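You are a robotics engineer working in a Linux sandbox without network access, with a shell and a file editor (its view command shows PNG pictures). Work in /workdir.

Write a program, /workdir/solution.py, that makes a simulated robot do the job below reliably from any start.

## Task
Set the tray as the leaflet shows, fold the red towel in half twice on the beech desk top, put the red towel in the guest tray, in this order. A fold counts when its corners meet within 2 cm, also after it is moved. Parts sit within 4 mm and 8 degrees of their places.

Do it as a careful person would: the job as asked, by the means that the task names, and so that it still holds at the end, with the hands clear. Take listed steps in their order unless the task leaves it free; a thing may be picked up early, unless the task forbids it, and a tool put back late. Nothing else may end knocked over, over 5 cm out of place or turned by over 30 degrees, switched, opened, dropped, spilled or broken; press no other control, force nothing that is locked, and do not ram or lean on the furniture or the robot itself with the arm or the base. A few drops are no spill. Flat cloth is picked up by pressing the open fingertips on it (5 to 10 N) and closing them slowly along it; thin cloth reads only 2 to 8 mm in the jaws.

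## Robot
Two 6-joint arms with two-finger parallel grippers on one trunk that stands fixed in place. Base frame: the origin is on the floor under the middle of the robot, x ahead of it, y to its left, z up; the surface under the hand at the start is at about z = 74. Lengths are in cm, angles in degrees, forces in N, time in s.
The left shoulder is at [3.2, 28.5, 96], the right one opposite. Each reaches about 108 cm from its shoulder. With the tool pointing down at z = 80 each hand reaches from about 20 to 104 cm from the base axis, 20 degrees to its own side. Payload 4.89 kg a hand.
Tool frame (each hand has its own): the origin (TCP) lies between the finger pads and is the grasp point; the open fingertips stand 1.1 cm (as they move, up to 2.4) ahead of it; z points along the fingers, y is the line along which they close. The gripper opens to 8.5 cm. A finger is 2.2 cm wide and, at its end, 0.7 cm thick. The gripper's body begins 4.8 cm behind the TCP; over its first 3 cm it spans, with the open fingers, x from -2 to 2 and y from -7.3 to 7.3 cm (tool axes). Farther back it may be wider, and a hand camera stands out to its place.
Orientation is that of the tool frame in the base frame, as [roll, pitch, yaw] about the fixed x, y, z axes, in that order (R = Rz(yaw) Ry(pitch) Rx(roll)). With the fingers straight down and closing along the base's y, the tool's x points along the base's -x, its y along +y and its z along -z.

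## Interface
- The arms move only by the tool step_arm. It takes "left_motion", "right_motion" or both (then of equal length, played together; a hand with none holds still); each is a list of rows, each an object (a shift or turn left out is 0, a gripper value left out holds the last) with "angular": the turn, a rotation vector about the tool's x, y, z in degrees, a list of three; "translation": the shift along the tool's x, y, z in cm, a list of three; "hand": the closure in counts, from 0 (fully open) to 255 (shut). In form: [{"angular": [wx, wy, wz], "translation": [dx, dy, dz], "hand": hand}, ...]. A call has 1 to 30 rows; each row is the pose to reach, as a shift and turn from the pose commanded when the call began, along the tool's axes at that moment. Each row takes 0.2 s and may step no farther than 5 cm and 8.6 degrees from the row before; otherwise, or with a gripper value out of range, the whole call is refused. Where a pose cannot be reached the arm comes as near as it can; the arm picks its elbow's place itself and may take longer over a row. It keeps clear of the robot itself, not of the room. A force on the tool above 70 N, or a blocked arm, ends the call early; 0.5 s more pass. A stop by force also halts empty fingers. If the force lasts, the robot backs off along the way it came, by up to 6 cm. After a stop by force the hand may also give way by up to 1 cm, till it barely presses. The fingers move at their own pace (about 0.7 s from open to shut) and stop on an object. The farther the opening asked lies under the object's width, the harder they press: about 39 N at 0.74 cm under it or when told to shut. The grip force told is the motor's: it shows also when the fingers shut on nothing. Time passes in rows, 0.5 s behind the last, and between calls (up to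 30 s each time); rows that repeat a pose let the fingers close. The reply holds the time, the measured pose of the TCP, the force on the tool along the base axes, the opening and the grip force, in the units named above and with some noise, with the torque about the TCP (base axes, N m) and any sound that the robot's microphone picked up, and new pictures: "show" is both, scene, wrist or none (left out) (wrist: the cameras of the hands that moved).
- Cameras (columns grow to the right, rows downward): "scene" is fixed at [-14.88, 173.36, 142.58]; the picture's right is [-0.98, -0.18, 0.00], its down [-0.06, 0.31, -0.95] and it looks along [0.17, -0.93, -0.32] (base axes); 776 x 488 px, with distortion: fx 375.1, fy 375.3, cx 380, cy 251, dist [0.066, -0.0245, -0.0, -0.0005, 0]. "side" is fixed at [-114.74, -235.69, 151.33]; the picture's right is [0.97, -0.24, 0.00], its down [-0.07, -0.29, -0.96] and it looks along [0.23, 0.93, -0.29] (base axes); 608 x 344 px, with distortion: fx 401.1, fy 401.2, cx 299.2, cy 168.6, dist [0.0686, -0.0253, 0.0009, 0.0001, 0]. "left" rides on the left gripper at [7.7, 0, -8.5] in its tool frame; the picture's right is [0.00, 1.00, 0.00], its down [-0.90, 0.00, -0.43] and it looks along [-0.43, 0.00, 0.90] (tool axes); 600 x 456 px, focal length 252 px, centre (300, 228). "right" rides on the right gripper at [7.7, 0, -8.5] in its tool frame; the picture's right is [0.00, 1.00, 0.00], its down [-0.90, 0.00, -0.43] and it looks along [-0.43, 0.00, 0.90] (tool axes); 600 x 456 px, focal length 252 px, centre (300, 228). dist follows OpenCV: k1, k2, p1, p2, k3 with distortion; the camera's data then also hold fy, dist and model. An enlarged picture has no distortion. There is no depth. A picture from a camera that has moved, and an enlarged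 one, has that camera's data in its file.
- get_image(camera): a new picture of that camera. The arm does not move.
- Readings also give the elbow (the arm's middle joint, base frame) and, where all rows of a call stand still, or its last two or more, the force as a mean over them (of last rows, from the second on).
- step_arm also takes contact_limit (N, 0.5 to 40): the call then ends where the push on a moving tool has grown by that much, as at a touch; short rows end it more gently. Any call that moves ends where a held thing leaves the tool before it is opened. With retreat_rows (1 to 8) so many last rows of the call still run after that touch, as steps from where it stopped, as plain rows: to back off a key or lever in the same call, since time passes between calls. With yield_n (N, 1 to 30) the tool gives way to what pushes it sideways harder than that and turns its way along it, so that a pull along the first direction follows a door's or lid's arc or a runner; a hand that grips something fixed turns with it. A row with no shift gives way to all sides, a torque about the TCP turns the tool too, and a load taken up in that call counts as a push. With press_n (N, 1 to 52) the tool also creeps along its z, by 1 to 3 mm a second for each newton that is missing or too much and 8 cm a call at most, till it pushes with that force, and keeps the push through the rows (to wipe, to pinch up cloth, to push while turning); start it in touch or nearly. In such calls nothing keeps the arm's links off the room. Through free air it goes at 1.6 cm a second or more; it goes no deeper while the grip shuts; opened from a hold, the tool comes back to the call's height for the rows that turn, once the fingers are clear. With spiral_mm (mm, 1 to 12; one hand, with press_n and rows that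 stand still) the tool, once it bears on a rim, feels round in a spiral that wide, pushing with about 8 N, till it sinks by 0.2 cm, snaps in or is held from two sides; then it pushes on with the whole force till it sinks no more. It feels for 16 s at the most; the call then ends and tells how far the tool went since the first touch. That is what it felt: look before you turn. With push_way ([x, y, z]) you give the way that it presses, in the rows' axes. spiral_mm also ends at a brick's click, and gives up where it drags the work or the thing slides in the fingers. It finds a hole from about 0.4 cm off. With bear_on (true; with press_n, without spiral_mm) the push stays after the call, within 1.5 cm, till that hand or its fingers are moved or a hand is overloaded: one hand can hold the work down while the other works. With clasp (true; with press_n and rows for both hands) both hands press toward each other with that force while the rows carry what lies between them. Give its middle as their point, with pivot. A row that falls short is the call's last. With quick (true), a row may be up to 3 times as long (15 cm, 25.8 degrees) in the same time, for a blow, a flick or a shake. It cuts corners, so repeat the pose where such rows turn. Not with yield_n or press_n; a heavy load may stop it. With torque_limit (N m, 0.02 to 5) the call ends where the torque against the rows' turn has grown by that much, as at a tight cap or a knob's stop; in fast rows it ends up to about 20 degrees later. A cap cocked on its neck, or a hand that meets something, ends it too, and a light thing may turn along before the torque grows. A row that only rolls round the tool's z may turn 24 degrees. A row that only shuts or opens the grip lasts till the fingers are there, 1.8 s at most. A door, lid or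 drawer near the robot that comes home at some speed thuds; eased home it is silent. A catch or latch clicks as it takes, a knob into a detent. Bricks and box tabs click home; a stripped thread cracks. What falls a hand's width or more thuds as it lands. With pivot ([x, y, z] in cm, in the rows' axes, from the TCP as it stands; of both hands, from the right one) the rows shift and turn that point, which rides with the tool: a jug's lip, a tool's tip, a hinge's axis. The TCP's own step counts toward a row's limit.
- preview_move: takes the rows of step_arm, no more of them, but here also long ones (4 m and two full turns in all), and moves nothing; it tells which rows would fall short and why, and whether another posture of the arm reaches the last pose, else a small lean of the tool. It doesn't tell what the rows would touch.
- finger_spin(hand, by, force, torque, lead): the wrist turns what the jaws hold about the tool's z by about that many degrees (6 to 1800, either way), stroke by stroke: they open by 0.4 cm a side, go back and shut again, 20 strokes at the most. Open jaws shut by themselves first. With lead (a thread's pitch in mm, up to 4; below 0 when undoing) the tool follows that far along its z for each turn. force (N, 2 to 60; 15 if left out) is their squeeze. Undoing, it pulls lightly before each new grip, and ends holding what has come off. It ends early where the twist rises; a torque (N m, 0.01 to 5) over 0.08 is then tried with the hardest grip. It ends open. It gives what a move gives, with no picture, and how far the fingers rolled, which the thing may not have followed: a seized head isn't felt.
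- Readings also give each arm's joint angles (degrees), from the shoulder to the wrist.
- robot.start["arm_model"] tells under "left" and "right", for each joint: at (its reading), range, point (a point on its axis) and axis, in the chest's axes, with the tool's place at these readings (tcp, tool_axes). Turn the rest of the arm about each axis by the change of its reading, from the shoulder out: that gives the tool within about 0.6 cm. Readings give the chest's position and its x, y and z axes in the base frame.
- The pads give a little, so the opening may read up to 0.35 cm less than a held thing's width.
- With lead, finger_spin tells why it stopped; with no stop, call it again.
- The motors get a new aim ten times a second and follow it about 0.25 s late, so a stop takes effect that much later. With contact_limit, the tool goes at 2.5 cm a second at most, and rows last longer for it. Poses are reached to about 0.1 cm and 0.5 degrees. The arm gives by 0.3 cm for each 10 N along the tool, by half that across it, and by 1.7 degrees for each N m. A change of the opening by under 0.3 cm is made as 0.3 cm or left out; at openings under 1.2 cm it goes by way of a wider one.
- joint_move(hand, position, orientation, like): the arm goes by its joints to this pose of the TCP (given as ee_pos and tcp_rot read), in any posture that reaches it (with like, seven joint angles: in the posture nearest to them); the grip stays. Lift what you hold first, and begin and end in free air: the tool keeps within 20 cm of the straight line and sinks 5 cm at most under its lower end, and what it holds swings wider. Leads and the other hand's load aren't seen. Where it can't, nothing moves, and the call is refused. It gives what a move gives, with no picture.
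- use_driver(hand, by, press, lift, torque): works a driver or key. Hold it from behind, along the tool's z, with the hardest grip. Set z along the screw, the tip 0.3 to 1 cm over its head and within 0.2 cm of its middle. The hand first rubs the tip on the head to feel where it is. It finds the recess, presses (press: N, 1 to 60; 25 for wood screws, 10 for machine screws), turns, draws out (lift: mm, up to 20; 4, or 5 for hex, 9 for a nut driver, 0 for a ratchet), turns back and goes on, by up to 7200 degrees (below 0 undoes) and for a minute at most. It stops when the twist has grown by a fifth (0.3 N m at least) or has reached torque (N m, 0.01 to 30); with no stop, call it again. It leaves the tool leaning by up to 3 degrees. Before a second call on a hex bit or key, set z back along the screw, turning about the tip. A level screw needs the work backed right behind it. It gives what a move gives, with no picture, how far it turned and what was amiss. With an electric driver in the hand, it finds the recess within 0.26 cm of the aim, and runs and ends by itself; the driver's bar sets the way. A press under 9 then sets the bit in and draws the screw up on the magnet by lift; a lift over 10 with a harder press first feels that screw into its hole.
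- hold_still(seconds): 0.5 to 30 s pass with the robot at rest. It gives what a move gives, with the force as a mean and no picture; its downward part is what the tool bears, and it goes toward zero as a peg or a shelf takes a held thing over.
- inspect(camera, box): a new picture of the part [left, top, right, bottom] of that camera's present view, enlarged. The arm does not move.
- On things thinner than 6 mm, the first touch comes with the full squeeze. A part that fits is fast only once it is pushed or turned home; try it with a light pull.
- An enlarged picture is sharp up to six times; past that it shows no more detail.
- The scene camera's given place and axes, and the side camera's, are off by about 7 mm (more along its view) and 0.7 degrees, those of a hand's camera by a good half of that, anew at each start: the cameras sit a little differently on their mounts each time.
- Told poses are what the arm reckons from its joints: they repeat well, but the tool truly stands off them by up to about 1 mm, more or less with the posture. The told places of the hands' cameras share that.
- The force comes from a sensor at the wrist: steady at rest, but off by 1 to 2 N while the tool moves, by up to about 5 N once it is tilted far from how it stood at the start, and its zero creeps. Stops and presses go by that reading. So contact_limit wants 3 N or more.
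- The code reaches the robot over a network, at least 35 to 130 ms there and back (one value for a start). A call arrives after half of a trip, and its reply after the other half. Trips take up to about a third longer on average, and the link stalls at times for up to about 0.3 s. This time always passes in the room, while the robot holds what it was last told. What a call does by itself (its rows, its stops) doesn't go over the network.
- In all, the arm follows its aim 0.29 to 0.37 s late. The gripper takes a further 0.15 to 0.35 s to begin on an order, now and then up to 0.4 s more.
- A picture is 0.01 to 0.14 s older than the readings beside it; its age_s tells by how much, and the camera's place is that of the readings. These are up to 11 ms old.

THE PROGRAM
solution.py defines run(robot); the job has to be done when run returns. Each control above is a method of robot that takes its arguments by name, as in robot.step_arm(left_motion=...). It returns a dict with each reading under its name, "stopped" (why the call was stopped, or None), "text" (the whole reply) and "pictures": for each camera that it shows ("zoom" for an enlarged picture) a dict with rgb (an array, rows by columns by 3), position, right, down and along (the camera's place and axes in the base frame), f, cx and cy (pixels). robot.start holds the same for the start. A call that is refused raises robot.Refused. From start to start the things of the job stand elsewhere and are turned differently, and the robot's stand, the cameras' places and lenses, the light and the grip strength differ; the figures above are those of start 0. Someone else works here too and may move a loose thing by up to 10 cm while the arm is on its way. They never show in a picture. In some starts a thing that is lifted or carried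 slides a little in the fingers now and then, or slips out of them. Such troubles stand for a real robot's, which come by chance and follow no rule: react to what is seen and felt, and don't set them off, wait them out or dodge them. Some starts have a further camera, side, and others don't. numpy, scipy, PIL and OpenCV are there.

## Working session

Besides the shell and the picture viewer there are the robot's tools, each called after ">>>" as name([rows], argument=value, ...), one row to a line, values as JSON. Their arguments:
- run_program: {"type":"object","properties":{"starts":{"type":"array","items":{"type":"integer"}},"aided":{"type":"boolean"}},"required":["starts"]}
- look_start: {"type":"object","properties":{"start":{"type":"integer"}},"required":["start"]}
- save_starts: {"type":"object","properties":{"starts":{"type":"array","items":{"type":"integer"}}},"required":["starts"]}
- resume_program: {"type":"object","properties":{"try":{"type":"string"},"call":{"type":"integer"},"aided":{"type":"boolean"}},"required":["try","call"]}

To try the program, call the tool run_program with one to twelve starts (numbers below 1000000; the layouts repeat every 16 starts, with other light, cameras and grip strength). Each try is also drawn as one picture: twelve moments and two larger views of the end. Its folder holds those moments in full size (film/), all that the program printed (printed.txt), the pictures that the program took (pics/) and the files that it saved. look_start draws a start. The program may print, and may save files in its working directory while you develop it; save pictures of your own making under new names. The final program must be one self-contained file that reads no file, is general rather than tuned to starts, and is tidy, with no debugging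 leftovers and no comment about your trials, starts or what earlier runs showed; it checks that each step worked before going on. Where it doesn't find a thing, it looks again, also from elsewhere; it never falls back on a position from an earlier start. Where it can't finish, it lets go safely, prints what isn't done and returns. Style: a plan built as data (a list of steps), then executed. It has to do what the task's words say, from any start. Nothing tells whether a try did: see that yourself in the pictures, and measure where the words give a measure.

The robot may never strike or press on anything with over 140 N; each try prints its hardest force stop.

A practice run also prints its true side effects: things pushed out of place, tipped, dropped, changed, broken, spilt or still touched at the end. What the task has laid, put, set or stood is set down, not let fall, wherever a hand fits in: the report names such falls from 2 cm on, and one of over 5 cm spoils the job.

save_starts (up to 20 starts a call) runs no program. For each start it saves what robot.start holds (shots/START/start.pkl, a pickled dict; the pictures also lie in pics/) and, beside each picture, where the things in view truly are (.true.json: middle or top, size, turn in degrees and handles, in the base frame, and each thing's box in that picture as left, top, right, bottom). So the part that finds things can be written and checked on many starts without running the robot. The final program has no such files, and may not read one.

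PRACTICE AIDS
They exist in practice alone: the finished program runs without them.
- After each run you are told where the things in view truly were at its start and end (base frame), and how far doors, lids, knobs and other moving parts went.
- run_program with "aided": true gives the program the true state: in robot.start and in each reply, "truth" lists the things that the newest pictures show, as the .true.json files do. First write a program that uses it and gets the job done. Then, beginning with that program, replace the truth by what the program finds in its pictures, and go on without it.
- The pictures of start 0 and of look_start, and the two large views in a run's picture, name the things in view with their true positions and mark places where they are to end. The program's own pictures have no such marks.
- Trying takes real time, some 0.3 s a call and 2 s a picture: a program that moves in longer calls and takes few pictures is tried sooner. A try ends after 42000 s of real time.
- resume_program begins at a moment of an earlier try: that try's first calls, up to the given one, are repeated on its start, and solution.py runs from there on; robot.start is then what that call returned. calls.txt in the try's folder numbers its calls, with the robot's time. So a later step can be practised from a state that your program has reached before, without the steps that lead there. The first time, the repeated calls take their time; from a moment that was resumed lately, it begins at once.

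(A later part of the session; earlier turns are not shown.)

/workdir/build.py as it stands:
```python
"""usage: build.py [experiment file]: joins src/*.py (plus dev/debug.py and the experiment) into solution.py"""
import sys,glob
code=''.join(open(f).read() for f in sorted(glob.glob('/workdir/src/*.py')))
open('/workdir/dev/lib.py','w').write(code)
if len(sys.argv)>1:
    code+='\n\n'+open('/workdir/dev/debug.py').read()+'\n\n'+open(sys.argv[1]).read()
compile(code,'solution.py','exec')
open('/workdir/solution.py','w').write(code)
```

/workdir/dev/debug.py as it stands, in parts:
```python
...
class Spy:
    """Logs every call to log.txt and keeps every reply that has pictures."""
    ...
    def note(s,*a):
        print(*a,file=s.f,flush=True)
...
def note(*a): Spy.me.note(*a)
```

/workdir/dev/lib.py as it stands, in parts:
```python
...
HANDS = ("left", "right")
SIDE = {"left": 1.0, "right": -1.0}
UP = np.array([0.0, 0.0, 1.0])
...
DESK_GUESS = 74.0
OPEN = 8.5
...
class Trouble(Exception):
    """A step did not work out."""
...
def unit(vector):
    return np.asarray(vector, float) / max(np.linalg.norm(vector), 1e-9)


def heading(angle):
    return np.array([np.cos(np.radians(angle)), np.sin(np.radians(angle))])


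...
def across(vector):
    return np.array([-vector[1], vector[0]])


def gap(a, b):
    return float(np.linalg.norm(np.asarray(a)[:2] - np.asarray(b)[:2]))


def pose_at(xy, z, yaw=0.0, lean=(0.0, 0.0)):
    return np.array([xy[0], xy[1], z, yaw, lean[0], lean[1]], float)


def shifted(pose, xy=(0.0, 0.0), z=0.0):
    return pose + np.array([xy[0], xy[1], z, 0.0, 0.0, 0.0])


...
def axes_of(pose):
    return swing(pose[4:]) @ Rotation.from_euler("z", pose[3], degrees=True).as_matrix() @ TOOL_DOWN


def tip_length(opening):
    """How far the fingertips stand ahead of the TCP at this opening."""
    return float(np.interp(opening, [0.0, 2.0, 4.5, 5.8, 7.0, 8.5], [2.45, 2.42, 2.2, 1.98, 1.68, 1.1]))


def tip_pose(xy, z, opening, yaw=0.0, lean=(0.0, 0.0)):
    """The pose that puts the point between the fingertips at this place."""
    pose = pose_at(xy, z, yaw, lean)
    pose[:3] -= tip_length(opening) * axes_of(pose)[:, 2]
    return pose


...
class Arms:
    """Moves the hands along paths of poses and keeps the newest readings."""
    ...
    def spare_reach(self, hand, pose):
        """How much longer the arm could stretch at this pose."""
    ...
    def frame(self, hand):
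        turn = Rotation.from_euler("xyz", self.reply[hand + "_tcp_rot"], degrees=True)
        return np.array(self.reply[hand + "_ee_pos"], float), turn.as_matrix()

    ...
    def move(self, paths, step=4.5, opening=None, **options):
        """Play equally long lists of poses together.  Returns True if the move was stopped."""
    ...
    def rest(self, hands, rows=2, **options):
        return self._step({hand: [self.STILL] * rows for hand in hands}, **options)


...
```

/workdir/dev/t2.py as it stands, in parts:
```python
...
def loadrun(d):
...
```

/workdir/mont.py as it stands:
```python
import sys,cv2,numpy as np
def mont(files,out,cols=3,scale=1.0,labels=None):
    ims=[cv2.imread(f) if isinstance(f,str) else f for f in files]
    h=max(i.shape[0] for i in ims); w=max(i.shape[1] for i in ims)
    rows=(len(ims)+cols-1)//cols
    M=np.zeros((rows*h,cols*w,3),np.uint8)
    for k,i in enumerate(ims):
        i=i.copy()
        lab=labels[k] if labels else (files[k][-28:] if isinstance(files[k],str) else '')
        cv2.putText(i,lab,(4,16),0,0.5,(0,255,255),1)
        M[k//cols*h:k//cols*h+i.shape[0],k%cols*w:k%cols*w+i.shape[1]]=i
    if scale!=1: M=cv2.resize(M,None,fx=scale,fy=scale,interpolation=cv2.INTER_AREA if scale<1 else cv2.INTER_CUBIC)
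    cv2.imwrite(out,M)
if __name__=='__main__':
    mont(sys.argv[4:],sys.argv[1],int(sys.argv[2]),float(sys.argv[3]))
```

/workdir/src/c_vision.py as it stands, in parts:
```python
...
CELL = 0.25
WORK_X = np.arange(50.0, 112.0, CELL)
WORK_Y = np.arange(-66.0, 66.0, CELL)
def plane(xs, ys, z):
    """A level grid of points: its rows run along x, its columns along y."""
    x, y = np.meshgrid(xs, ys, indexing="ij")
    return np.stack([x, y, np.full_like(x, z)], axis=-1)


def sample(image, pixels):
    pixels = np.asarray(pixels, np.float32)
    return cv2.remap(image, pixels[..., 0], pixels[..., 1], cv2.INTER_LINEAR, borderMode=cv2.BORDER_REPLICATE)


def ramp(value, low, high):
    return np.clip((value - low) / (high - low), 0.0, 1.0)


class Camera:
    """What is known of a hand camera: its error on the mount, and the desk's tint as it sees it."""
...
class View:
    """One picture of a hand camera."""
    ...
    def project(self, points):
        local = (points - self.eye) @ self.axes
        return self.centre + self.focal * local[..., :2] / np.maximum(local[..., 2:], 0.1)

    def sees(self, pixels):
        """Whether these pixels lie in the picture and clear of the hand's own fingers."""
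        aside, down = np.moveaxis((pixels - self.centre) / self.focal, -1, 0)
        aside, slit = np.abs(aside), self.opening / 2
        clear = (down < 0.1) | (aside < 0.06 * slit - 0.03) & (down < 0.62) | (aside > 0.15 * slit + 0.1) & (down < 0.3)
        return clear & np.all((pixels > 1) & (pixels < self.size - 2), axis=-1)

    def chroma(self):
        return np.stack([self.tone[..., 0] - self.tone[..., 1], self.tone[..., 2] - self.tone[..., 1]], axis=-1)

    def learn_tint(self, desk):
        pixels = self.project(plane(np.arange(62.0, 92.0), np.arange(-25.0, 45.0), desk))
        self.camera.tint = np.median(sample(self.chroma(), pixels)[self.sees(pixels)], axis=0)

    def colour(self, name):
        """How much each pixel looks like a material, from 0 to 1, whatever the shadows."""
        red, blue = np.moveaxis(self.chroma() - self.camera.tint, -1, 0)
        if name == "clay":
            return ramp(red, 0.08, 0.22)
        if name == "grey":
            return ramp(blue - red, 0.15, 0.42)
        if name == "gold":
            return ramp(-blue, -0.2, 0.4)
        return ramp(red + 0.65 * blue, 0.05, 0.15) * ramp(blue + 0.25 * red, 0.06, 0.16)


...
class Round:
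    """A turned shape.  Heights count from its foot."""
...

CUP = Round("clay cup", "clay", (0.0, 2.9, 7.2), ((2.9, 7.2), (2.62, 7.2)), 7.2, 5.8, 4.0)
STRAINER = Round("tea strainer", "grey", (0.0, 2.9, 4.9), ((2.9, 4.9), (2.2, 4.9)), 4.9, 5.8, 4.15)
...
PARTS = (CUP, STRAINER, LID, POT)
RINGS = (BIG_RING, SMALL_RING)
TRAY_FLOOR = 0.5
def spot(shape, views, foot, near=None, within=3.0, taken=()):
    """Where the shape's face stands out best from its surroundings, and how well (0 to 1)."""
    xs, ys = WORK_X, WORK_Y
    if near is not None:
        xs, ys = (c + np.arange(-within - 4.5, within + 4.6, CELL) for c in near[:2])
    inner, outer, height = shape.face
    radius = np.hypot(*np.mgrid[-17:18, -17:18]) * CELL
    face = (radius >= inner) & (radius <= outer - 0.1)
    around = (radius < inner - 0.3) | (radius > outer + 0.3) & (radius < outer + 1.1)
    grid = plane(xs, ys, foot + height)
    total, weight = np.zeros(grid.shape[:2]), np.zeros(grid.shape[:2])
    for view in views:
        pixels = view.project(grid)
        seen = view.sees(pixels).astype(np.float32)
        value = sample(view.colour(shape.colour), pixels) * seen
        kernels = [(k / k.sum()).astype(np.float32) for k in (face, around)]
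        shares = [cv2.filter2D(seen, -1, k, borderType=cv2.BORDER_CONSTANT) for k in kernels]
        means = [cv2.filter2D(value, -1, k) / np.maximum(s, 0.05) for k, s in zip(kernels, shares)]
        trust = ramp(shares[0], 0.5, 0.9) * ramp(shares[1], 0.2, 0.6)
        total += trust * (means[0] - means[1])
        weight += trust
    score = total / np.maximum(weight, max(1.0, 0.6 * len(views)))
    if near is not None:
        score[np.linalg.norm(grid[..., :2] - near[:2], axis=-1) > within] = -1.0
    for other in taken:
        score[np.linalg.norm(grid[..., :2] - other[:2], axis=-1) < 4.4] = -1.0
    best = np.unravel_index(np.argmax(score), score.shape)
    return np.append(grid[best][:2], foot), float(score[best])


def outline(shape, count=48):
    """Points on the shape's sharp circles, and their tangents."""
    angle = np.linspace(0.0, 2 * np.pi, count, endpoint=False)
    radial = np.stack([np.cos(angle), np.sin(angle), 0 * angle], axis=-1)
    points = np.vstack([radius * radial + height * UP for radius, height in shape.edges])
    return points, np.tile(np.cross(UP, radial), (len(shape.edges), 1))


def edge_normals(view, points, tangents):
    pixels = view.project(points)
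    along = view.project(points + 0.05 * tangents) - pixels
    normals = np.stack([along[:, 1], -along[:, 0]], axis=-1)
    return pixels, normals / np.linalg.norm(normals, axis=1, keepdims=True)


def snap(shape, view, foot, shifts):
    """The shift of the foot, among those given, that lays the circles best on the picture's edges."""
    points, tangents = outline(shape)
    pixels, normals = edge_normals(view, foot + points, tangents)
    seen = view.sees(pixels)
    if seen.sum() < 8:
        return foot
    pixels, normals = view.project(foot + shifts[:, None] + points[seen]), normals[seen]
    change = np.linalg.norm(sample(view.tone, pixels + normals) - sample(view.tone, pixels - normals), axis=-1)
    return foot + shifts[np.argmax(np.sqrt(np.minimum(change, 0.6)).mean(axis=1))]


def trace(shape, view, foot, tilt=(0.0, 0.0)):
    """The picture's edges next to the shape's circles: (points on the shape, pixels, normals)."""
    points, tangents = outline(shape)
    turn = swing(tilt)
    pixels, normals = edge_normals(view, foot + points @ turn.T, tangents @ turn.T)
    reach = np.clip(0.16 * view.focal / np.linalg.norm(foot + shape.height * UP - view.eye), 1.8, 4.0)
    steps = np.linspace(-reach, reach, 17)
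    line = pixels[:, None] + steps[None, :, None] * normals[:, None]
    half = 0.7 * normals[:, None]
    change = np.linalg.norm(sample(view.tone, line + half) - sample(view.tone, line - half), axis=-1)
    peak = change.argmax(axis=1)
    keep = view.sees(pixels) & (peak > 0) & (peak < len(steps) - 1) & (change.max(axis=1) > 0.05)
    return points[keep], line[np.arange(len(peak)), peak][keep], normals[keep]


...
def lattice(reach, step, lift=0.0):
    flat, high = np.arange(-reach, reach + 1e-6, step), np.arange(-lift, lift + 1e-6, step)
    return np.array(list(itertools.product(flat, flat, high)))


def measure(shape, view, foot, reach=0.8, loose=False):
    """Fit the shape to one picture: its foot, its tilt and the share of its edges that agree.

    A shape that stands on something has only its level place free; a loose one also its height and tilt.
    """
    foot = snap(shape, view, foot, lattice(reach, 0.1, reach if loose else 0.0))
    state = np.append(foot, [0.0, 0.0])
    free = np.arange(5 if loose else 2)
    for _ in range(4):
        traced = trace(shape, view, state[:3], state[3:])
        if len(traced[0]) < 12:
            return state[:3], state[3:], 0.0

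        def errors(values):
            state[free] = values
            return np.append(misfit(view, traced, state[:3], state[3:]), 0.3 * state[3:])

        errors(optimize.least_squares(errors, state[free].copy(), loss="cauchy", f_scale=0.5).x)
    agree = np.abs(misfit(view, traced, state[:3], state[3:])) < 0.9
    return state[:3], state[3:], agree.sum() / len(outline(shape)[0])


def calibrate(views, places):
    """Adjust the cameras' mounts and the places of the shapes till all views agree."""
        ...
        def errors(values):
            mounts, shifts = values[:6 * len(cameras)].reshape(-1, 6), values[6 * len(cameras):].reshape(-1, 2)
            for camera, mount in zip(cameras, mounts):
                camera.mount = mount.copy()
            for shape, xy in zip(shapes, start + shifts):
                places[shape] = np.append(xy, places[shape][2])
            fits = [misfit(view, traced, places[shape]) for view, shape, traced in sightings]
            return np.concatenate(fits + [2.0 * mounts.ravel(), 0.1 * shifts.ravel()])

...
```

```bash
cd /workdir && python3 - <<'E'
import re
f='src/c_vision.py'; s=open(f).read()
old=s[s.index('    def sees(self, pixels):'):s.index('    def chroma(self):')]
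s=s.replace(old,'''    def sees(self, points):
        """Whether these points lie in the picture and clear of the hand's own fingers."""
        pixels, slit = self.project(points), self.opening / 2
        aside, down = np.moveaxis((pixels - self.centre) / self.focal, -1, 0)
        depth = np.minimum((points - self.eye) @ self.axes[:, 2], 15.0)
        between = (np.abs(aside) * depth < slit - 0.15) & (down < 0.62)
        beside = (np.abs(aside) > 0.15 * slit + 0.1) & (down < 0.3)
        inside = np.all((pixels > 1) & (pixels < self.size - 2), axis=-1) & (depth > 1.0)
        return inside & ((down < 0.1) | between | beside)

''')
s=s.replace('''        pixels = self.project(plane(np.arange(62.0, 92.0), np.arange(-25.0, 45.0), desk))
        self.camera.tint = np.median(sample(self.chroma(), pixels)[self.sees(pixels)], axis=0)''','''        grid = plane(np.arange(62.0, 92.0), np.arange(-25.0, 45.0), desk)
        self.camera.tint = np.median(sample(self.chroma(), self.project(grid))[self.sees(grid)], axis=0)''')
s=s.replace('''        pixels = view.project(grid)
        seen = view.sees(pixels).astype(np.float32)
        value = sample(view.colour(shape.colour), pixels) * seen''','''        seen = view.sees(grid).astype(np.float32)
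        value = sample(view.colour(shape.colour), view.project(grid)) * seen''')
s=s.replace('''    pixels, normals = edge_normals(view, foot + points, tangents)
    seen = view.sees(pixels)
''','''    _, normals = edge_normals(view, foot + points, tangents)
    seen = view.sees(foot + points)
''')
s=s.replace('''    pixels, normals = edge_normals(view, foot + points @ turn.T, tangents @ turn.T)
''','''    placed = foot + points @ turn.T
    pixels, normals = edge_normals(view, placed, tangents @ turn.T)
''').replace("keep = view.sees(pixels) & (peak","keep = view.sees(placed) & (peak")
old=s[s.index('CUP = Round'):s.index('PARTS = ')]
s=s.replace(old,'''CUP = Round("clay cup", "clay", (0.0, 2.9, 7.2), ((2.9, 7.2), (2.5, 7.1)), 7.2, 5.8, 4.0)
STRAINER = Round("tea strainer", "grey", (0.0, 2.9, 4.9), ((2.9, 4.9), (2.15, 4.75)), 4.9, 5.8, 4.15)
LID = Round("clay lid", "clay", (0.0, 2.9, 1.1), ((2.9, 1.1), (1.0, 2.8)), 3.0, 2.0, 1.45)
POT = Round("sugar pot", "grey", (0.0, 2.2, 3.8), ((2.2, 3.8), (1.94, 4.3)), 5.6, 4.4, 1.9)
BIG_RING = Round("large ring", "gold", (2.17, 2.97, 0.75), ((2.97, 0.77), (2.17, 0.5)), 0.8)
SMALL_RING = Round("small ring", "gold", (1.75, 2.48, 0.75), ((2.48, 0.77), (1.75, 0.5)), 0.8)
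''')
s=s.replace('''def outline(shape''','''def spot_all(shapes, views, foot, taken=()):
    """Find look-alike shapes together, each at a place of its own: {shape: (foot, score)}."""
    def in_order(order):
        found = {}
        for shape in order:
            found[shape] = spot(shape, views, foot, taken=[*taken, *(place for place, _ in found.values())])
        return found

    return max(map(in_order, itertools.permutations(shapes)), key=lambda f: sum(score for _, score in f.values()))


def outline(shape''')
s=s.replace("lattice(reach, 0.1, reach if loose else 0.0))","lattice(reach, 0.15, reach) if loose else lattice(reach, 0.1))")
s=s.replace('''[2.0 * mounts.ravel(), 0.1 * shifts.ravel()]''','''[(mounts * [3.0, 3.0, 1.2, 3.0, 3.0, 3.0]).ravel(), 0.1 * shifts.ravel()]''')
s=s.replace('''        return ramp(red + 0.65 * blue''','''        if name == "wood":
            return (1 - ramp(blue - red, 0.28, 0.4)) * (1 - ramp(red + 0.65 * blue, 0.08, 0.16))
        return ramp(red + 0.65 * blue''')
open(f,'w').write(s)
E
cat > src/d_bench.py <<'E'


# ---------------------------------------------------------------- the work place

class Bench:
    """The robot at the desk, with all that it has found out about the place."""

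    def __init__(self, robot):
        self.robot = robot
        self.arms = Arms(robot)
        self.cameras = {hand: Camera() for hand in HANDS}
        self.desk = DESK_GUESS
        self.places = {}
        self.seated = []
        self.wood = None

    def shown(self, hand):
        """The picture that came with the last move."""
        return View(self.arms.reply["pictures"][hand], self.cameras[hand], self.arms.opening(hand))

    def look(self, hand):
        picture = self.robot.get_image(camera=hand)["pictures"][hand]
        return View(picture, self.cameras[hand], self.arms.opening(hand))

    def go(self, hand, *poses, **options):
        if self.arms.move({hand: list(poses)}, **options):
            raise Trouble(f"the {hand} hand was stopped: {self.arms.reply['stopped']}")

    def go_both(self, paths, **options):
        if self.arms.move(paths, **options):
            raise Trouble(f"the hands were stopped: {self.arms.reply['stopped']}")

    def raised(self, hand, height):
        pose = self.arms.pose(hand)
        pose[2] = max(pose[2], self.desk + height)
        return self.within_reach(hand, pose)

    def within_reach(self, hand, pose, spare=1.5):
        """The pose, drawn in toward the shoulder as far as the arm needs."""
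        inward = unit(self.arms.links[hand]["shoulder"][:2] - pose[:2])
        while self.arms.spare_reach(hand, pose) < spare:
            pose = shifted(pose, 0.5 * inward)
        return pose

    def view_from(self, hand, xy, height, yaw=0.0):
        pose = self.within_reach(hand, pose_at(xy, self.desk + height, yaw))
        self.go(hand, self.raised(hand, min(height, 16.0)), pose, opening=OPEN, show="wrist")
        return self.shown(hand)

    def parked(self, hand):
        return pose_at((62.0, 42.0 * SIDE[hand]), self.desk + 28.0)

    def clearance(self):
        """For each cell of the work area, how far it is to the end of the bare desk top."""
        return ndimage.distance_transform_edt(np.pad(self.wood, 1))[1:-1, 1:-1] * CELL


def bare_wood(views, desk):
    """The cells of the work area where some view shows bare desk top."""
    grid = plane(WORK_X, WORK_Y, desk)
    wood = np.zeros(grid.shape[:2], bool)
    for view in views:
        wood |= view.sees(grid) & (sample(view.colour("wood"), view.project(grid)) > 0.5)
    return ndimage.binary_opening(wood, iterations=3)


def find_things(views, desk):
    found = {}
    for shapes, foot in (((CUP, LID), desk), ((STRAINER, POT), desk), (RINGS, desk + TRAY_FLOOR)):
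        found.update(spot_all(shapes, views, foot, taken=[place for place, _ in found.values()]))
    return {shape: place for shape, (place, score) in found.items() if score > 0.3}


def feel_desk(bench):
    """Touch a bare spot of the desk with the open fingertips."""
    arms, grid = bench.arms, plane(WORK_X, WORK_Y, 0.0)
    handy = np.linalg.norm(grid[..., :2] - (70.0, -12.0), axis=-1)
    xy = grid[np.unravel_index(np.argmax(np.minimum(bench.clearance(), 8.0) - 0.1 * handy), handy.shape)][:2]
    bench.go("right", *(tip_pose(xy, bench.desk + height, OPEN) for height in (10.0, 2.0)))
    if arms.move({"right": [tip_pose(xy, bench.desk - 2.0, OPEN)]}, step=0.25, contact_limit=4.0):
        arms.rest(["right"])
        give = 0.03 * max(arms.reply["right_force"][2], 0.0)
        bench.desk = arms.pose("right")[2] - tip_length(OPEN) + 0.3 * give
    bench.go("right", bench.raised("right", 14.0))


def survey(bench):
    """Find the parts and the rings from several sides, and calibrate the hand cameras on them."""
    high = {hand: [pose_at((78.0, 23.0 * SIDE[hand]), bench.desk + 38.0)] for hand in HANDS}
    bench.go_both(high, opening=OPEN, show="wrist")
    views = [bench.shown(hand) for hand in HANDS]
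    for view in views:
        view.learn_tint(bench.desk)
    bench.wood = bare_wood(views, bench.desk)
    for xy in ((70.0, -38.0), (80.0, -8.0), (62.0, -20.0)):
        if len(find_things(views, bench.desk)) == len(PARTS + RINGS):
            break
        views.append(bench.view_from("right", xy, 34.0))
    feel_desk(bench)
    places = find_things(views, bench.desk)
    if len(places) < len(PARTS + RINGS):
        raise Trouble("not found: " + ", ".join(s.name for s in PARTS + RINGS if s not in places))
    middle = np.mean([places[part][:2] for part in PARTS], axis=0)
    views += [bench.view_from("right", middle, height, yaw) for height, yaw in ((19.0, 70.0), (21.0, -70.0))]
    views.append(bench.view_from("right", places[BIG_RING][:2] + (-4.0, 7.0), 15.0, -10.0))
    bench.go("right", bench.parked("right"))
    views += [bench.view_from("left", middle + (-3.0, 7.0), height, yaw)
              for height, yaw in ((19.0, -90.0), (21.0, 40.0))]
    bench.go("left", bench.parked("left"))
    bench.places = {**places, **find_things(views, bench.desk)}
    calibrate(views, bench.places)
E
cat > src/e_tray.py <<'E'


# ---------------------------------------------------------------- setting the tray

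@dataclass(frozen=True)
class Seat:
    """One step of the leaflet: a part, what it goes into, and how high it then stands in that."""

    part: Round
    base: Round
    rise: float
    yaw: float = 0.0


SEATS = (Seat(CUP, BIG_RING, 0.0), Seat(STRAINER, CUP, 3.2), Seat(LID, STRAINER, 4.3), Seat(POT, SMALL_RING, 0.0, -50.0))
OVER_PARTS = CUP.height + 1.6


def grasp_pose(part, foot, yaw, pitch):
    return tip_pose(foot, foot[2] + part.tips, part.width, yaw, pitch * heading(yaw))


def choose_grasp(bench, seat):
    """A yaw that keeps the fingers clear of the other parts, and the least pitch that reaches both ends."""
    part, foot = seat.part, bench.places[seat.part]
    target = bench.places[seat.base] + seat.rise * UP

    def room(yaw):
        jaws, least = across(heading(yaw)), 2.0
        for other in PARTS:
            offset, top = bench.places[other][:2] - foot[:2], bench.places[other][2] + other.height - foot[2]
            for half_span, half_width, low in ((part.width / 2 + 2.5, 1.2, part.tips - 0.5), (6.3, 2.0, part.tips + 3.0)):
                if other is not part and top > low:
                    nearest = jaws * np.clip(offset @ jaws, -half_span, half_span)
                    least = min(least, gap(offset, nearest) - half_width - other.face[1])
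        return least - 0.004 * abs(yaw - seat.yaw)

    for pitch in (0.0, 5.0, 10.0, 15.0, 20.0, 25.0):
        def reaches(place, yaw, lift):
            return bench.arms.spare_reach("right", shifted(grasp_pose(part, place, yaw, pitch), z=lift)) > 1.5

        yaws = [yaw for yaw in np.arange(-90.0, 91.0, 10.0) if reaches(foot, yaw, OVER_PARTS - part.tips)]
        if yaws and room(max(yaws, key=room)) > 0.3 - pitch / 25 and reaches(target, seat.yaw, 7.0):
            return max(yaws, key=room), pitch
    raise Trouble(f"the {part.name} or its place is out of reach")


def sight(bench, shape, view, within=2.5):
    """Update the shape's place from a close view; False if it is not about where it was."""
    foot, score = spot(shape, [view], bench.places[shape][2], near=bench.places[shape], within=within)
    if score < 0.25:
        return False
    foot, _, share = measure(shape, view, foot, 0.6)
    if share > 0.3:
        bench.places[shape] = foot
    return share > 0.3


def search(bench):
    """Look over the desk again for all that is not yet seated."""
    views = []
    for xy, yaw in (((78.0, -23.0), 0.0), ((74.0, -4.0), 20.0)):
        views.append(bench.view_from("right", xy, 36.0, yaw))
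    for shapes, foot in (((CUP, LID), bench.desk), ((STRAINER, POT), bench.desk)):
        loose = [shape for shape in shapes if shape not in bench.seated]
        taken = [bench.places[shape] for shape in bench.seated]
        for shape, (place, score) in spot_all(loose, views, foot, taken).items():
            if score > 0.3:
                bench.places[shape] = place


def check_hold(bench, part):
    if abs(bench.arms.opening("right") - part.width) > 0.6:
        raise Trouble(f"the {part.name} is not in the jaws")


def pick(bench, seat):
    """Take the part.  Returns the hand's pitch."""
    arms, part = bench.arms, seat.part
    yaw, pitch = choose_grasp(bench, seat)
    opening = min(part.width + 3.0, OPEN)

    def above():
        return shifted(grasp_pose(part, bench.places[part], yaw, pitch), z=OVER_PARTS - part.tips)

    transit = above()
    transit[2] = max(transit[2], min(arms.pose("right")[2], bench.desk + 16.0))
    bench.go("right", bench.within_reach("right", transit), above(), opening=OPEN, show="wrist")
    if not sight(bench, part, bench.shown("right")):
        raise Trouble(f"the {part.name} is not where it was")
    bench.go("right", above(), opening=opening)
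    aim = bench.places[part]
    if arms.move({"right": [grasp_pose(part, aim, yaw, pitch)]}, contact_limit=6.0, show="wrist"):
        raise Trouble(f"the fingers met something on the way down to the {part.name}")
    foot, _, share = measure(part, bench.shown("right"), aim, 0.6)
    if share < 0.3:
        raise Trouble(f"the {part.name} is not between the fingers")
    bench.places[part] = foot
    if gap(foot, arms.pose("right") - grasp_pose(part, np.zeros(3), yaw, pitch)) > 0.15:
        bench.go("right", grasp_pose(part, foot, yaw, pitch))
    arms.grip(["right"], part.width + 0.5, part.width - 0.8)
    check_hold(bench, part)
    return pitch


def carry_height(bench, part, start, end):
    """The lowest height of the part's foot that clears the tray's rim and all parts near the way."""
    height, way = bench.desk + 3.2, end[:2] - start[:2]
    for other in PARTS:
        place = bench.places[other]
        nearest = start[:2] + way * np.clip((place[:2] - start[:2]) @ way / max(way @ way, 1e-6), 0.0, 1.0)
        distance = gap(place, nearest)
        if other is not part and distance < 10.5:
            height = max(height, place[2] + other.height + 1.3 - (0.0 if distance < 7.0 else part.tips))
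    return height


def held_at(bench, part, view, grip):
    """Where the held part is now (foot, tilt), given where its foot was in the tool frame."""
    check_hold(bench, part)
    point, axes = bench.arms.frame("right")
    foot, tilt, share = measure(part, view, point + axes @ grip, 1.2, loose=True)
    note('   held', part.name, (axes.T @ (foot - point)).round(2), 'was', grip.round(2), 'tilt', tilt.round(1), 'share %.2f' % share)
    return (foot, tilt) if share > 0.3 else (point + axes @ grip, np.zeros(2))


def place(bench, seat, pitch):
    """Carry the held part over and let it down into its seat."""
    arms, part, start = bench.arms, seat.part, bench.places[seat.part]
    point, axes = arms.frame("right")
    grip, lean = axes.T @ (start - point), pitch * heading(seat.yaw)
    rim = bench.places[seat.base][2] + seat.base.height

    def holding(xy, z):
        pose = pose_at(xy, z, seat.yaw, lean)
        pose[:3] -= axes_of(pose) @ grip
        return pose

    beside = bench.places[seat.base][:2] + 7.5 * across(heading(seat.yaw)) * (-1.0 if seat.yaw > 0 else 1.0) - 1.5 * heading(seat.yaw)
    height = max(carry_height(bench, part, start, beside), rim + 1.5)
    bench.go("right", shifted(arms.pose("right"), z=height - start[2]), holding(beside, height), step=3.0, show="wrist")
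    check_hold(bench, part)
    base_foot, _, share = measure(seat.base, bench.shown("right"), bench.places[seat.base], 1.0)
    note('   base', seat.base.name, base_foot.round(2), 'was', bench.places[seat.base].round(2), 'share %.2f' % share)
    if share < 0.35:
        raise Trouble(f"the {seat.base.name} is not where it was")
    bench.places[seat.base] = base_foot
    target = base_foot + seat.rise * UP
    for path in ((height, rim + 0.7), (rim + 0.7,), (rim + 0.7,), ()):
        foot, tilt = held_at(bench, part, bench.shown("right"), grip)
        point, axes = arms.frame("right")
        grip = axes.T @ (foot - point)
        if not path or gap(foot, target) < 0.12 and np.linalg.norm(tilt) < 3.0:
            break
        if np.linalg.norm(tilt) >= 3.0:
            lean = lean - tilt
        bench.go("right", *(holding(target, z) for z in path), step=2.5, show="wrist")
    seated = holding(target, target[2])
    if seated[2] + 1.0 < holding(target, rim)[2]:
        arms.move({"right": [shifted(seated, z=0.8)]}, contact_limit=5.0)
    if not arms.reply["stopped"] or arms.pose("right")[2] < seated[2] + 1.0:
        arms.move({"right": [shifted(seated, z=-0.6)]}, step=0.25, contact_limit=4.0)
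    note('   seat error', (arms.pose("right") - seated).round(2))
    if arms.pose("right")[2] > seated[2] + 0.25:
        arms.rest(["right"], press_n=8.0, spiral_mm=5.0)
    check_hold(bench, part)
    bench.places[part] = target
    arms.grip(["right"], part.width + 0.4, part.width + 1.8)
    bench.go("right", shifted(arms.pose("right"), z=part.height - part.tips + 2.5), step=2.5, show="wrist")


def is_seated(bench, seat, view):
    target = bench.places[seat.base] + seat.rise * UP
    foot, tilt, share = measure(seat.part, view, target, 0.6, loose=True)
    note('   seated?', seat.part.name, (foot - target).round(2), 'tilt', tilt.round(1), 'share %.2f' % share)
    return share > 0.3 and gap(foot, target) < 0.35 and abs(foot[2] - target[2]) < 0.4 and np.linalg.norm(tilt) < 6.0


def set_part(bench, seat):
    for _ in range(5):
        try:
            place(bench, seat, pick(bench, seat))
            if is_seated(bench, seat, bench.shown("right")):
                bench.seated.append(seat.part)
                return
        except Trouble as trouble:
            print("again:", trouble)
            bench.arms.grip(["right"], OPEN)
        bench.go("right", bench.raised("right", 17.0))
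        search(bench)
    raise Trouble(f"the {seat.part.name} could not be seated")
E
cat > dev/e_tray.py <<'E'
def run(robot):
    robot=Spy(robot); bench=Bench(robot)
    survey(bench)
    note('desk',bench.desk,{s.name:p.round(2).tolist() for s,p in bench.places.items()},[c.mount.round(2) for c in bench.cameras.values()])
    try:
        for seat in SEATS: set_part(bench,seat)
    except Trouble as t: print('FAILED',t)
    bench.go('right',bench.raised('right',17),bench.parked('right'),show='wrist')
    pickle.dump(dict(desk=bench.desk,places={s.name:p for s,p in bench.places.items()},cams={h:(c.mount,c.tint) for h,c in bench.cameras.items()},wood=bench.wood),open('state.pkl','wb'))
E
python3 build.py dev/e_tray.py && cat > dev/t4.py <<'E'
from t2 import *
from mont import mont
ims=[]
for d in sorted(glob.glob('runs/005_*')):
    cams,views,T=loadrun(d); t=time.process_time()
    pl=find_things(views[:2],74.)
    print(d,'%.1fs'%(time.process_time()-t),[(s.name[-6:],round(gap(p,T[s.name]['centre'] if s.name in T else np.array(T['guest tray']['centre'])+[12.5,-4.5 if s is BIG_RING else 5,0]),1)) for s,p in pl.items()])
    ims.append(cv2.cvtColor(bare_wood(views[:2],74.).astype(np.uint8)*255,cv2.COLOR_GRAY2BGR))
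mont(ims,'view/a.png',4,.7,['']*8)
E
python3 dev/t4.py
```

```text
runs/005_start1 2.0s [('ay cup', 0.3), ('ay lid', 0.2), ('rainer', 0.2), ('ar pot', 0.2), ('e ring', 0.3), ('l ring', 0.1)]
runs/005_start14 1.7s [('ay cup', 0.4), ('ay lid', 0.4), ('rainer', 0.1), ('ar pot', 0.5), ('e ring', 0.3), ('l ring', 0.3)]
runs/005_start15 1.7s [('ay cup', 0.0), ('ay lid', 0.5), ('rainer', 0.4), ('ar pot', 0.9), ('e ring', 0.6), ('l ring', 0.5)]
runs/005_start2 1.4s [('ay cup', 0.2), ('ay lid', 0.2), ('rainer', 0.1), ('ar pot', 0.2), ('e ring', 0.8), ('l ring', 0.8)]
runs/005_start3 1.6s [('ay cup', 0.5), ('ay lid', 0.5), ('rainer', 0.5), ('ar pot', 0.3), ('e ring', 0.6), ('l ring', 0.6)]
runs/005_start5 1.6s [('ay cup', 0.8), ('ay lid', 0.4), ('rainer', 0.3), ('ar pot', 0.3), ('e ring', 1.2), ('l ring', 1.0)]
runs/005_start6 1.6s [('ay cup', 0.4), ('ay lid', 0.5), ('rainer', 0.4), ('ar pot', 0.3), ('e ring', 10.0), ('l ring', 9.1)]
runs/005_start9 1.7s [('ay cup', 0.4), ('ay lid', 0.6), ('rainer', 0.7), ('ar pot', 0.5), ('e ring', 0.1), ('l ring', 0.1)]
```

View /workdir/view/a.png

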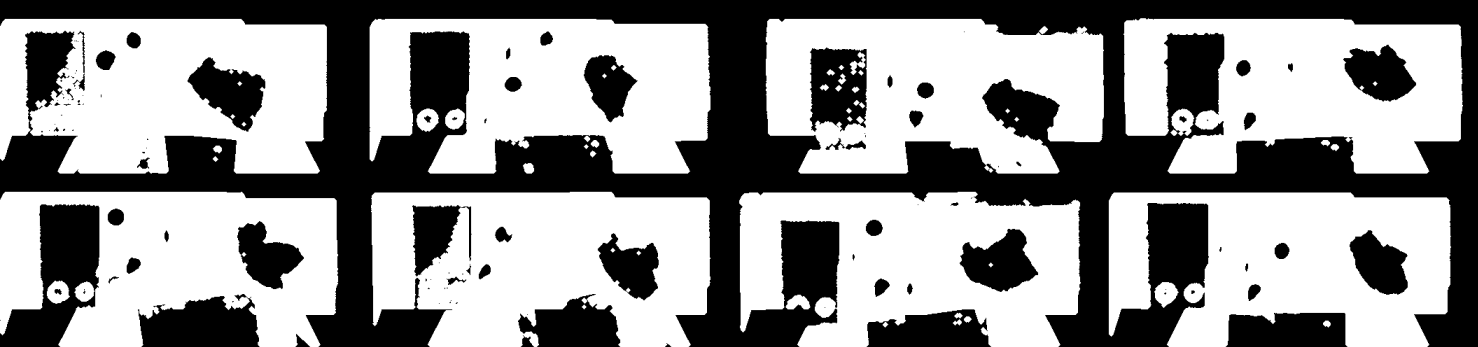

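```bash
cd /workdir && python3 - <<'E'
f='src/c_vision.py'; s=open(f).read()
s=s.replace("(1 - ramp(blue - red, 0.28, 0.4))","(1 - ramp(np.abs(blue - red), 0.15, 0.25))")
open(f,'w').write(s)
f='src/d_bench.py'; s=open(f).read()
s=s.replace('''    handy = np.linalg.norm(grid[..., :2] - (70.0, -12.0), axis=-1)
    xy = grid[np.unravel_index(np.argmax(np.minimum(bench.clearance(), 8.0) - 0.1 * handy), handy.shape)][:2]
''','''    room = np.minimum(bench.clearance(), 8.0)
    for place in bench.places.values():
        room = np.minimum(room, np.linalg.norm(grid[..., :2] - place[:2], axis=-1) - 3.0)
    room -= 0.1 * np.linalg.norm(grid[..., :2] - (70.0, -12.0), axis=-1)
    xy = grid[np.unravel_index(np.argmax(room), room.shape)][:2]
''')
old=s[s.index('    high = {hand'):]
s=s.replace(old,'''    views = bench.overview()
    for xy in ((70.0, -38.0), (80.0, -8.0), (62.0, -20.0), None):
        bench.places = find_things(views, bench.desk)
        missing = [shape.name for shape in PARTS + RINGS if shape not in bench.places]
        if not missing:
            break
        if xy is None:
            raise Trouble("not found: " + ", ".join(missing))
        views.append(bench.view_from("right", xy, 34.0))
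    feel_desk(bench)
    parts, rings = (np.mean([bench.places[shape][:2] for shape in group], axis=0) for group in (PARTS, RINGS))
    views += [bench.view_from("right", parts, height, yaw) for height, yaw in ((19.0, 70.0), (21.0, -70.0))]
    ring_view = bench.view_from("right", rings + (-4.0, 2.0), 16.0, -10.0)
    bench.go("right", bench.parked("right"))
    views += [bench.view_from("left", parts + (-3.0, 7.0), height, yaw) for height, yaw in ((19.0, -90.0), (21.0, 40.0))]
    bench.go("left", bench.parked("left"))
    bench.places.update(find_things(views, bench.desk))
    for ring, (place, score) in spot_all(RINGS, [ring_view], bench.desk + TRAY_FLOOR).items():
        if score > 0.3:
            bench.places[ring] = place
    calibrate(views + [ring_view], bench.places)
''')
s=s.replace('''    def parked(self''','''    def overview(self):
        """Both hands look down on the whole desk."""
        paths = {hand: [self.raised(hand, 16.0), pose_at((77.0, 23.0 * SIDE[hand]), self.desk + 42.0)] for hand in HANDS}
        self.go_both(paths, opening=OPEN, show="wrist")
        views = [self.shown(hand) for hand in HANDS]
        for view in views:
            view.learn_tint(self.desk)
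        self.wood = bare_wood(views, self.desk)
        return views

    def parked(self''')
open(f,'w').write(s)
E
python3 build.py dev/e_tray.py
```

```text
(no output)
```

>>> run_program(starts=[0,2,5,6,14,15])

```text
start 0: the program ran to its end; ended at 239 s after 86 calls; force stops 0; side effects: none; picture: runs/006_start0/film.png
truly, at the start (base frame, cm): clay cup middle [91.3, -10.9, 77.6], turned -79.0 degrees; tea strainer middle [79.3, -21.7, 76.4], turned -9.0 degrees; clay lid middle [60.8, -13.8, 75.5], turned -113.0 degrees; sugar pot middle [68.9, -14.8, 76.8], turned -89.0 degrees; red towel middle [72.8, 24.9, 75.5], its own corners [[66.2, 23.9, 74.1], [69.5, 15.1, 74.1], [86.0, 35.8, 74.1], [71.0, 42.4, 74.1]], 42% lying open; beech desk top top [87.8, -6.0, 74.0], turned -90.0 degrees; guest tray top [74.0, -40.5, 74.5], turned -90.0 degrees; guest tray middle [79.6, -40.5, 75.0], turned -90.0 degrees
truly, at the end (base frame, cm): clay cup middle [91.7, -45.0, 78.1], turned -75.0 degrees; tea strainer middle [91.6, -45.0, 80.1], turned -9.0 degrees; clay lid middle [91.6, -44.9, 83.4], turned -112.0 degrees; sugar pot middle [91.6, -35.6, 77.6], turned -89.0 degrees; red towel middle [72.8, 24.9, 75.5], its own corners [[66.2, 23.9, 74.1], [69.5, 15.1, 74.1], [86.0, 35.8, 74.1], [71.0, 42.4, 74.1]], 42% lying open; beech desk top top [87.8, -6.0, 74.0], turned -90.0 degrees; guest tray top [73.5, -40.7, 74.5], turned -89.0 degrees; guest tray middle [79.1, -40.6, 75.0], turned -89.0 degrees
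again: the clay cup is not where it was
again: the fingers met something on the way down to the sugar pot
again: the fingers met something on the way down to the sugar pot
again: the fingers met something on the way down to the sugar pot
again: the sugar pot is not where it was
FAILED the sugar pot could not be seated

start 2: the program ran to its end; ended at 209 s after 86 calls; force stops 0; side effects: none; picture: runs/006_start2/film.png
truly, at the start (base frame, cm): clay cup middle [92.0, -15.7, 77.6], turned 84.0 degrees; tea strainer middle [73.7, -0.6, 76.4], turned 70.0 degrees; clay lid middle [74.0, -18.0, 75.5], turned 50.0 degrees; sugar pot middle [88.1, -7.7, 76.8], turned 123.0 degrees; red towel middle [75.7, 28.5, 75.7], its own corners [[67.7, 24.5, 74.1], [75.7, 18.7, 74.1], [79.2, 41.4, 74.1], [66.3, 33.5, 74.1]], 32% lying open; beech desk top top [87.8, -1.0, 74.0], turned -90.0 degrees; guest tray top [74.0, -35.5, 74.5], turned -90.0 degrees; guest tray middle [79.6, -35.5, 75.0], turned -90.0 degrees
truly, at the end (base frame, cm): clay cup middle [92.3, -40.0, 78.1], turned 94.0 degrees; tea strainer middle [92.4, -40.0, 80.1], turned 70.0 degrees; clay lid middle [92.5, -40.0, 83.4], turned 53.0 degrees; sugar pot middle [92.2, -30.4, 77.7], turned 123.0 degrees; red towel middle [75.7, 28.5, 75.7], its own corners [[67.7, 24.5, 74.1], [75.7, 18.7, 74.1], [79.2, 41.4, 74.1], [66.3, 33.5, 74.1]], 32% lying open; beech desk top top [87.8, -1.0, 74.0], turned -90.0 degrees; guest tray top [74.1, -35.4, 74.5], turned -90.0 degrees; guest tray middle [79.7, -35.4, 75.0], turned -90.0 degrees
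again: the sugar pot is not between the fingers
again: the sugar pot is not where it was
again: the sugar pot is not between the fingers
again: the sugar pot is not between the fingers
FAILED the sugar pot could not be seated

start 5: the program ran to its end; ended at 214 s after 85 calls; force stops 0; side effects: none; picture: runs/006_start5/film.png
truly, at the start (base frame, cm): clay cup middle [84.5, -23.9, 77.6], turned -34.0 degrees; tea strainer middle [74.6, -9.5, 76.4], turned -85.0 degrees; clay lid middle [71.9, -18.8, 75.5], turned 94.0 degrees; sugar pot middle [83.0, -13.6, 76.8], turned 22.0 degrees; red towel middle [81.9, 25.1, 75.9], its own corners [[73.5, 22.8, 74.1], [80.5, 15.5, 74.1], [90.8, 37.2, 74.1], [75.0, 34.7, 75.5]], 31% lying open; beech desk top top [87.8, -6.0, 74.0], turned -90.0 degrees; guest tray top [74.0, -40.5, 74.5], turned -90.0 degrees; guest tray middle [79.6, -40.5, 75.0], turned -90.0 degrees
truly, at the end (base frame, cm): clay cup middle [91.9, -45.0, 78.1], turned -33.0 degrees; tea strainer middle [91.9, -45.0, 80.1], turned -84.0 degrees; clay lid middle [91.9, -45.0, 83.4], turned 94.0 degrees; sugar pot middle [91.7, -35.4, 77.3], turned 19.0 degrees; red towel middle [81.9, 25.1, 75.9], its own corners [[73.5, 22.8, 74.1], [80.5, 15.5, 74.1], [90.8, 37.2, 74.1], [75.0, 34.7, 75.5]], 31% lying open; beech desk top top [87.8, -6.0, 74.0], turned -90.0 degrees; guest tray top [73.7, -40.6, 74.5], turned -90.0 degrees; guest tray middle [79.3, -40.5, 75.0], turned -90.0 degrees
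again: the clay cup is not where it was
again: the sugar pot is not between the fingers
again: the sugar pot is not where it was
again: the fingers met something on the way down to the sugar pot
again: the sugar pot is not where it was
FAILED the sugar pot could not be seated

start 6: the program ran to its end; ended at 140 s after 46 calls; force stops 0; side effects: none; picture: runs/006_start6/film.png
truly, at the start (base frame, cm): clay cup middle [89.5, -15.3, 77.6], turned 175.0 degrees; tea strainer middle [89.2, -4.9, 76.4], turned 32.0 degrees; clay lid middle [69.2, -18.0, 75.5], turned -125.0 degrees; sugar pot middle [79.1, -23.5, 76.8], turned -153.0 degrees; red towel middle [81.5, 23.8, 75.7], its own corners [[74.1, 16.4, 74.1], [84.9, 15.6, 74.1], [86.3, 40.3, 74.1], [69.9, 29.3, 74.1]], 37% lying open; beech desk top top [92.8, -6.0, 74.0], turned -90.0 degrees; guest tray top [79.0, -40.5, 74.5], turned -90.0 degrees; guest tray middle [84.6, -40.5, 75.0], turned -90.0 degrees
truly, at the end (base frame, cm): clay cup middle [97.6, -45.3, 78.1], turned -146.0 degrees; tea strainer middle [89.2, -4.9, 76.4], turned 32.0 degrees; clay lid middle [69.2, -18.0, 75.5], turned -125.0 degrees; sugar pot middle [79.1, -23.5, 76.8], turned -153.0 degrees; red towel middle [81.5, 23.8, 75.7], its own corners [[74.1, 16.4, 74.1], [84.9, 15.6, 74.1], [86.3, 40.3, 74.1], [69.9, 29.3, 74.1]], 37% lying open; beech desk top top [92.8, -6.0, 74.0], turned -90.0 degrees; guest tray top [79.5, -40.7, 74.5], turned -90.0 degrees; guest tray middle [85.1, -40.7, 75.0], turned -90.0 degrees
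again: the clay cup is not where it was
again: the clay cup is not where it was
again: the clay cup is not where it was
again: the clay cup is not where it was
FAILED the clay cup could not be seated

start 14: the program ran to its end; ended at 220 s after 85 calls; force stops 0; side effects: none; picture: runs/006_start14/film.png
truly, at the start (base frame, cm): clay cup middle [64.3, -3.0, 77.6], turned -98.0 degrees; tea strainer middle [69.6, -14.8, 76.4], turned -72.0 degrees; clay lid middle [80.1, -14.7, 75.5], turned 71.0 degrees; sugar pot middle [91.7, -22.9, 76.8], turned 68.0 degrees; red towel middle [79.4, 18.7, 76.2], its own corners [[73.5, 21.7, 74.1], [75.7, 12.5, 74.1], [92.3, 24.3, 74.1], [73.7, 23.8, 74.1]], 26% lying open; beech desk top top [87.8, -6.0, 74.0], turned -90.0 degrees; guest tray top [74.0, -40.5, 74.5], turned -90.0 degrees; guest tray middle [79.6, -40.5, 75.0], turned -90.0 degrees
truly, at the end (base frame, cm): clay cup middle [91.6, -45.0, 78.1], turned -98.0 degrees; tea strainer middle [91.6, -45.0, 80.1], turned -72.0 degrees; clay lid middle [91.6, -45.0, 83.4], turned 72.0 degrees; sugar pot middle [91.3, -35.5, 77.3], turned 69.0 degrees; red towel middle [79.4, 18.7, 76.2], its own corners [[73.5, 21.7, 74.1], [75.7, 12.5, 74.1], [92.3, 24.3, 74.1], [73.7, 23.8, 74.1]], 26% lying open; beech desk top top [87.8, -6.0, 74.0], turned -90.0 degrees; guest tray top [73.4, -40.7, 74.5], turned -90.0 degrees; guest tray middle [79.0, -40.7, 75.0], turned -90.0 degrees
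again: the fingers met something on the way down to the sugar pot
again: the fingers met something on the way down to the sugar pot
again: the fingers met something on the way down to the sugar pot
again: the fingers met something on the way down to the sugar pot
FAILED the sugar pot could not be seated

start 15: the program ran to its end; ended at 207 s after 90 calls; force stops 0; side effects: none; picture: runs/006_start15/film.png
truly, at the start (base frame, cm): clay cup middle [91.0, -3.0, 77.6], turned -171.0 degrees; tea strainer middle [77.9, -11.0, 76.4], turned -62.0 degrees; clay lid middle [81.6, 0.2, 75.5], turned 166.0 degrees; sugar pot middle [86.2, -14.9, 76.8], turned 110.0 degrees; red towel middle [87.2, 31.9, 75.6], its own corners [[81.0, 31.4, 74.8], [84.6, 22.3, 74.1], [100.3, 44.0, 74.1], [87.1, 48.8, 74.1]], 37% lying open; beech desk top top [92.8, 4.0, 74.0], turned -90.0 degrees; guest tray top [79.0, -30.5, 74.5], turned -90.0 degrees; guest tray middle [84.6, -30.5, 75.0], turned -90.0 degrees
truly, at the end (base frame, cm): clay cup middle [97.1, -34.9, 78.1], turned 178.0 degrees; tea strainer middle [97.1, -35.1, 80.1], turned -61.0 degrees; clay lid middle [97.2, -35.1, 83.4], turned 165.0 degrees; sugar pot middle [96.4, -24.6, 77.2], turned 42.0 degrees; red towel middle [87.2, 31.9, 75.6], its own corners [[81.0, 31.4, 74.8], [84.6, 22.3, 74.1], [100.3, 44.0, 74.1], [87.1, 48.8, 74.1]], 37% lying open; beech desk top top [92.8, 4.0, 74.0], turned -90.0 degrees; guest tray top [79.0, -30.5, 74.5], turned -90.0 degrees; guest tray middle [84.6, -30.5, 75.0], turned -90.0 degrees
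again: the clay cup is not where it was
again: the small ring is not where it was
again: the sugar pot is not between the fingers
again: the sugar pot is not where it was
again: the sugar pot is not between the fingers
FAILED the sugar pot could not be seated
```

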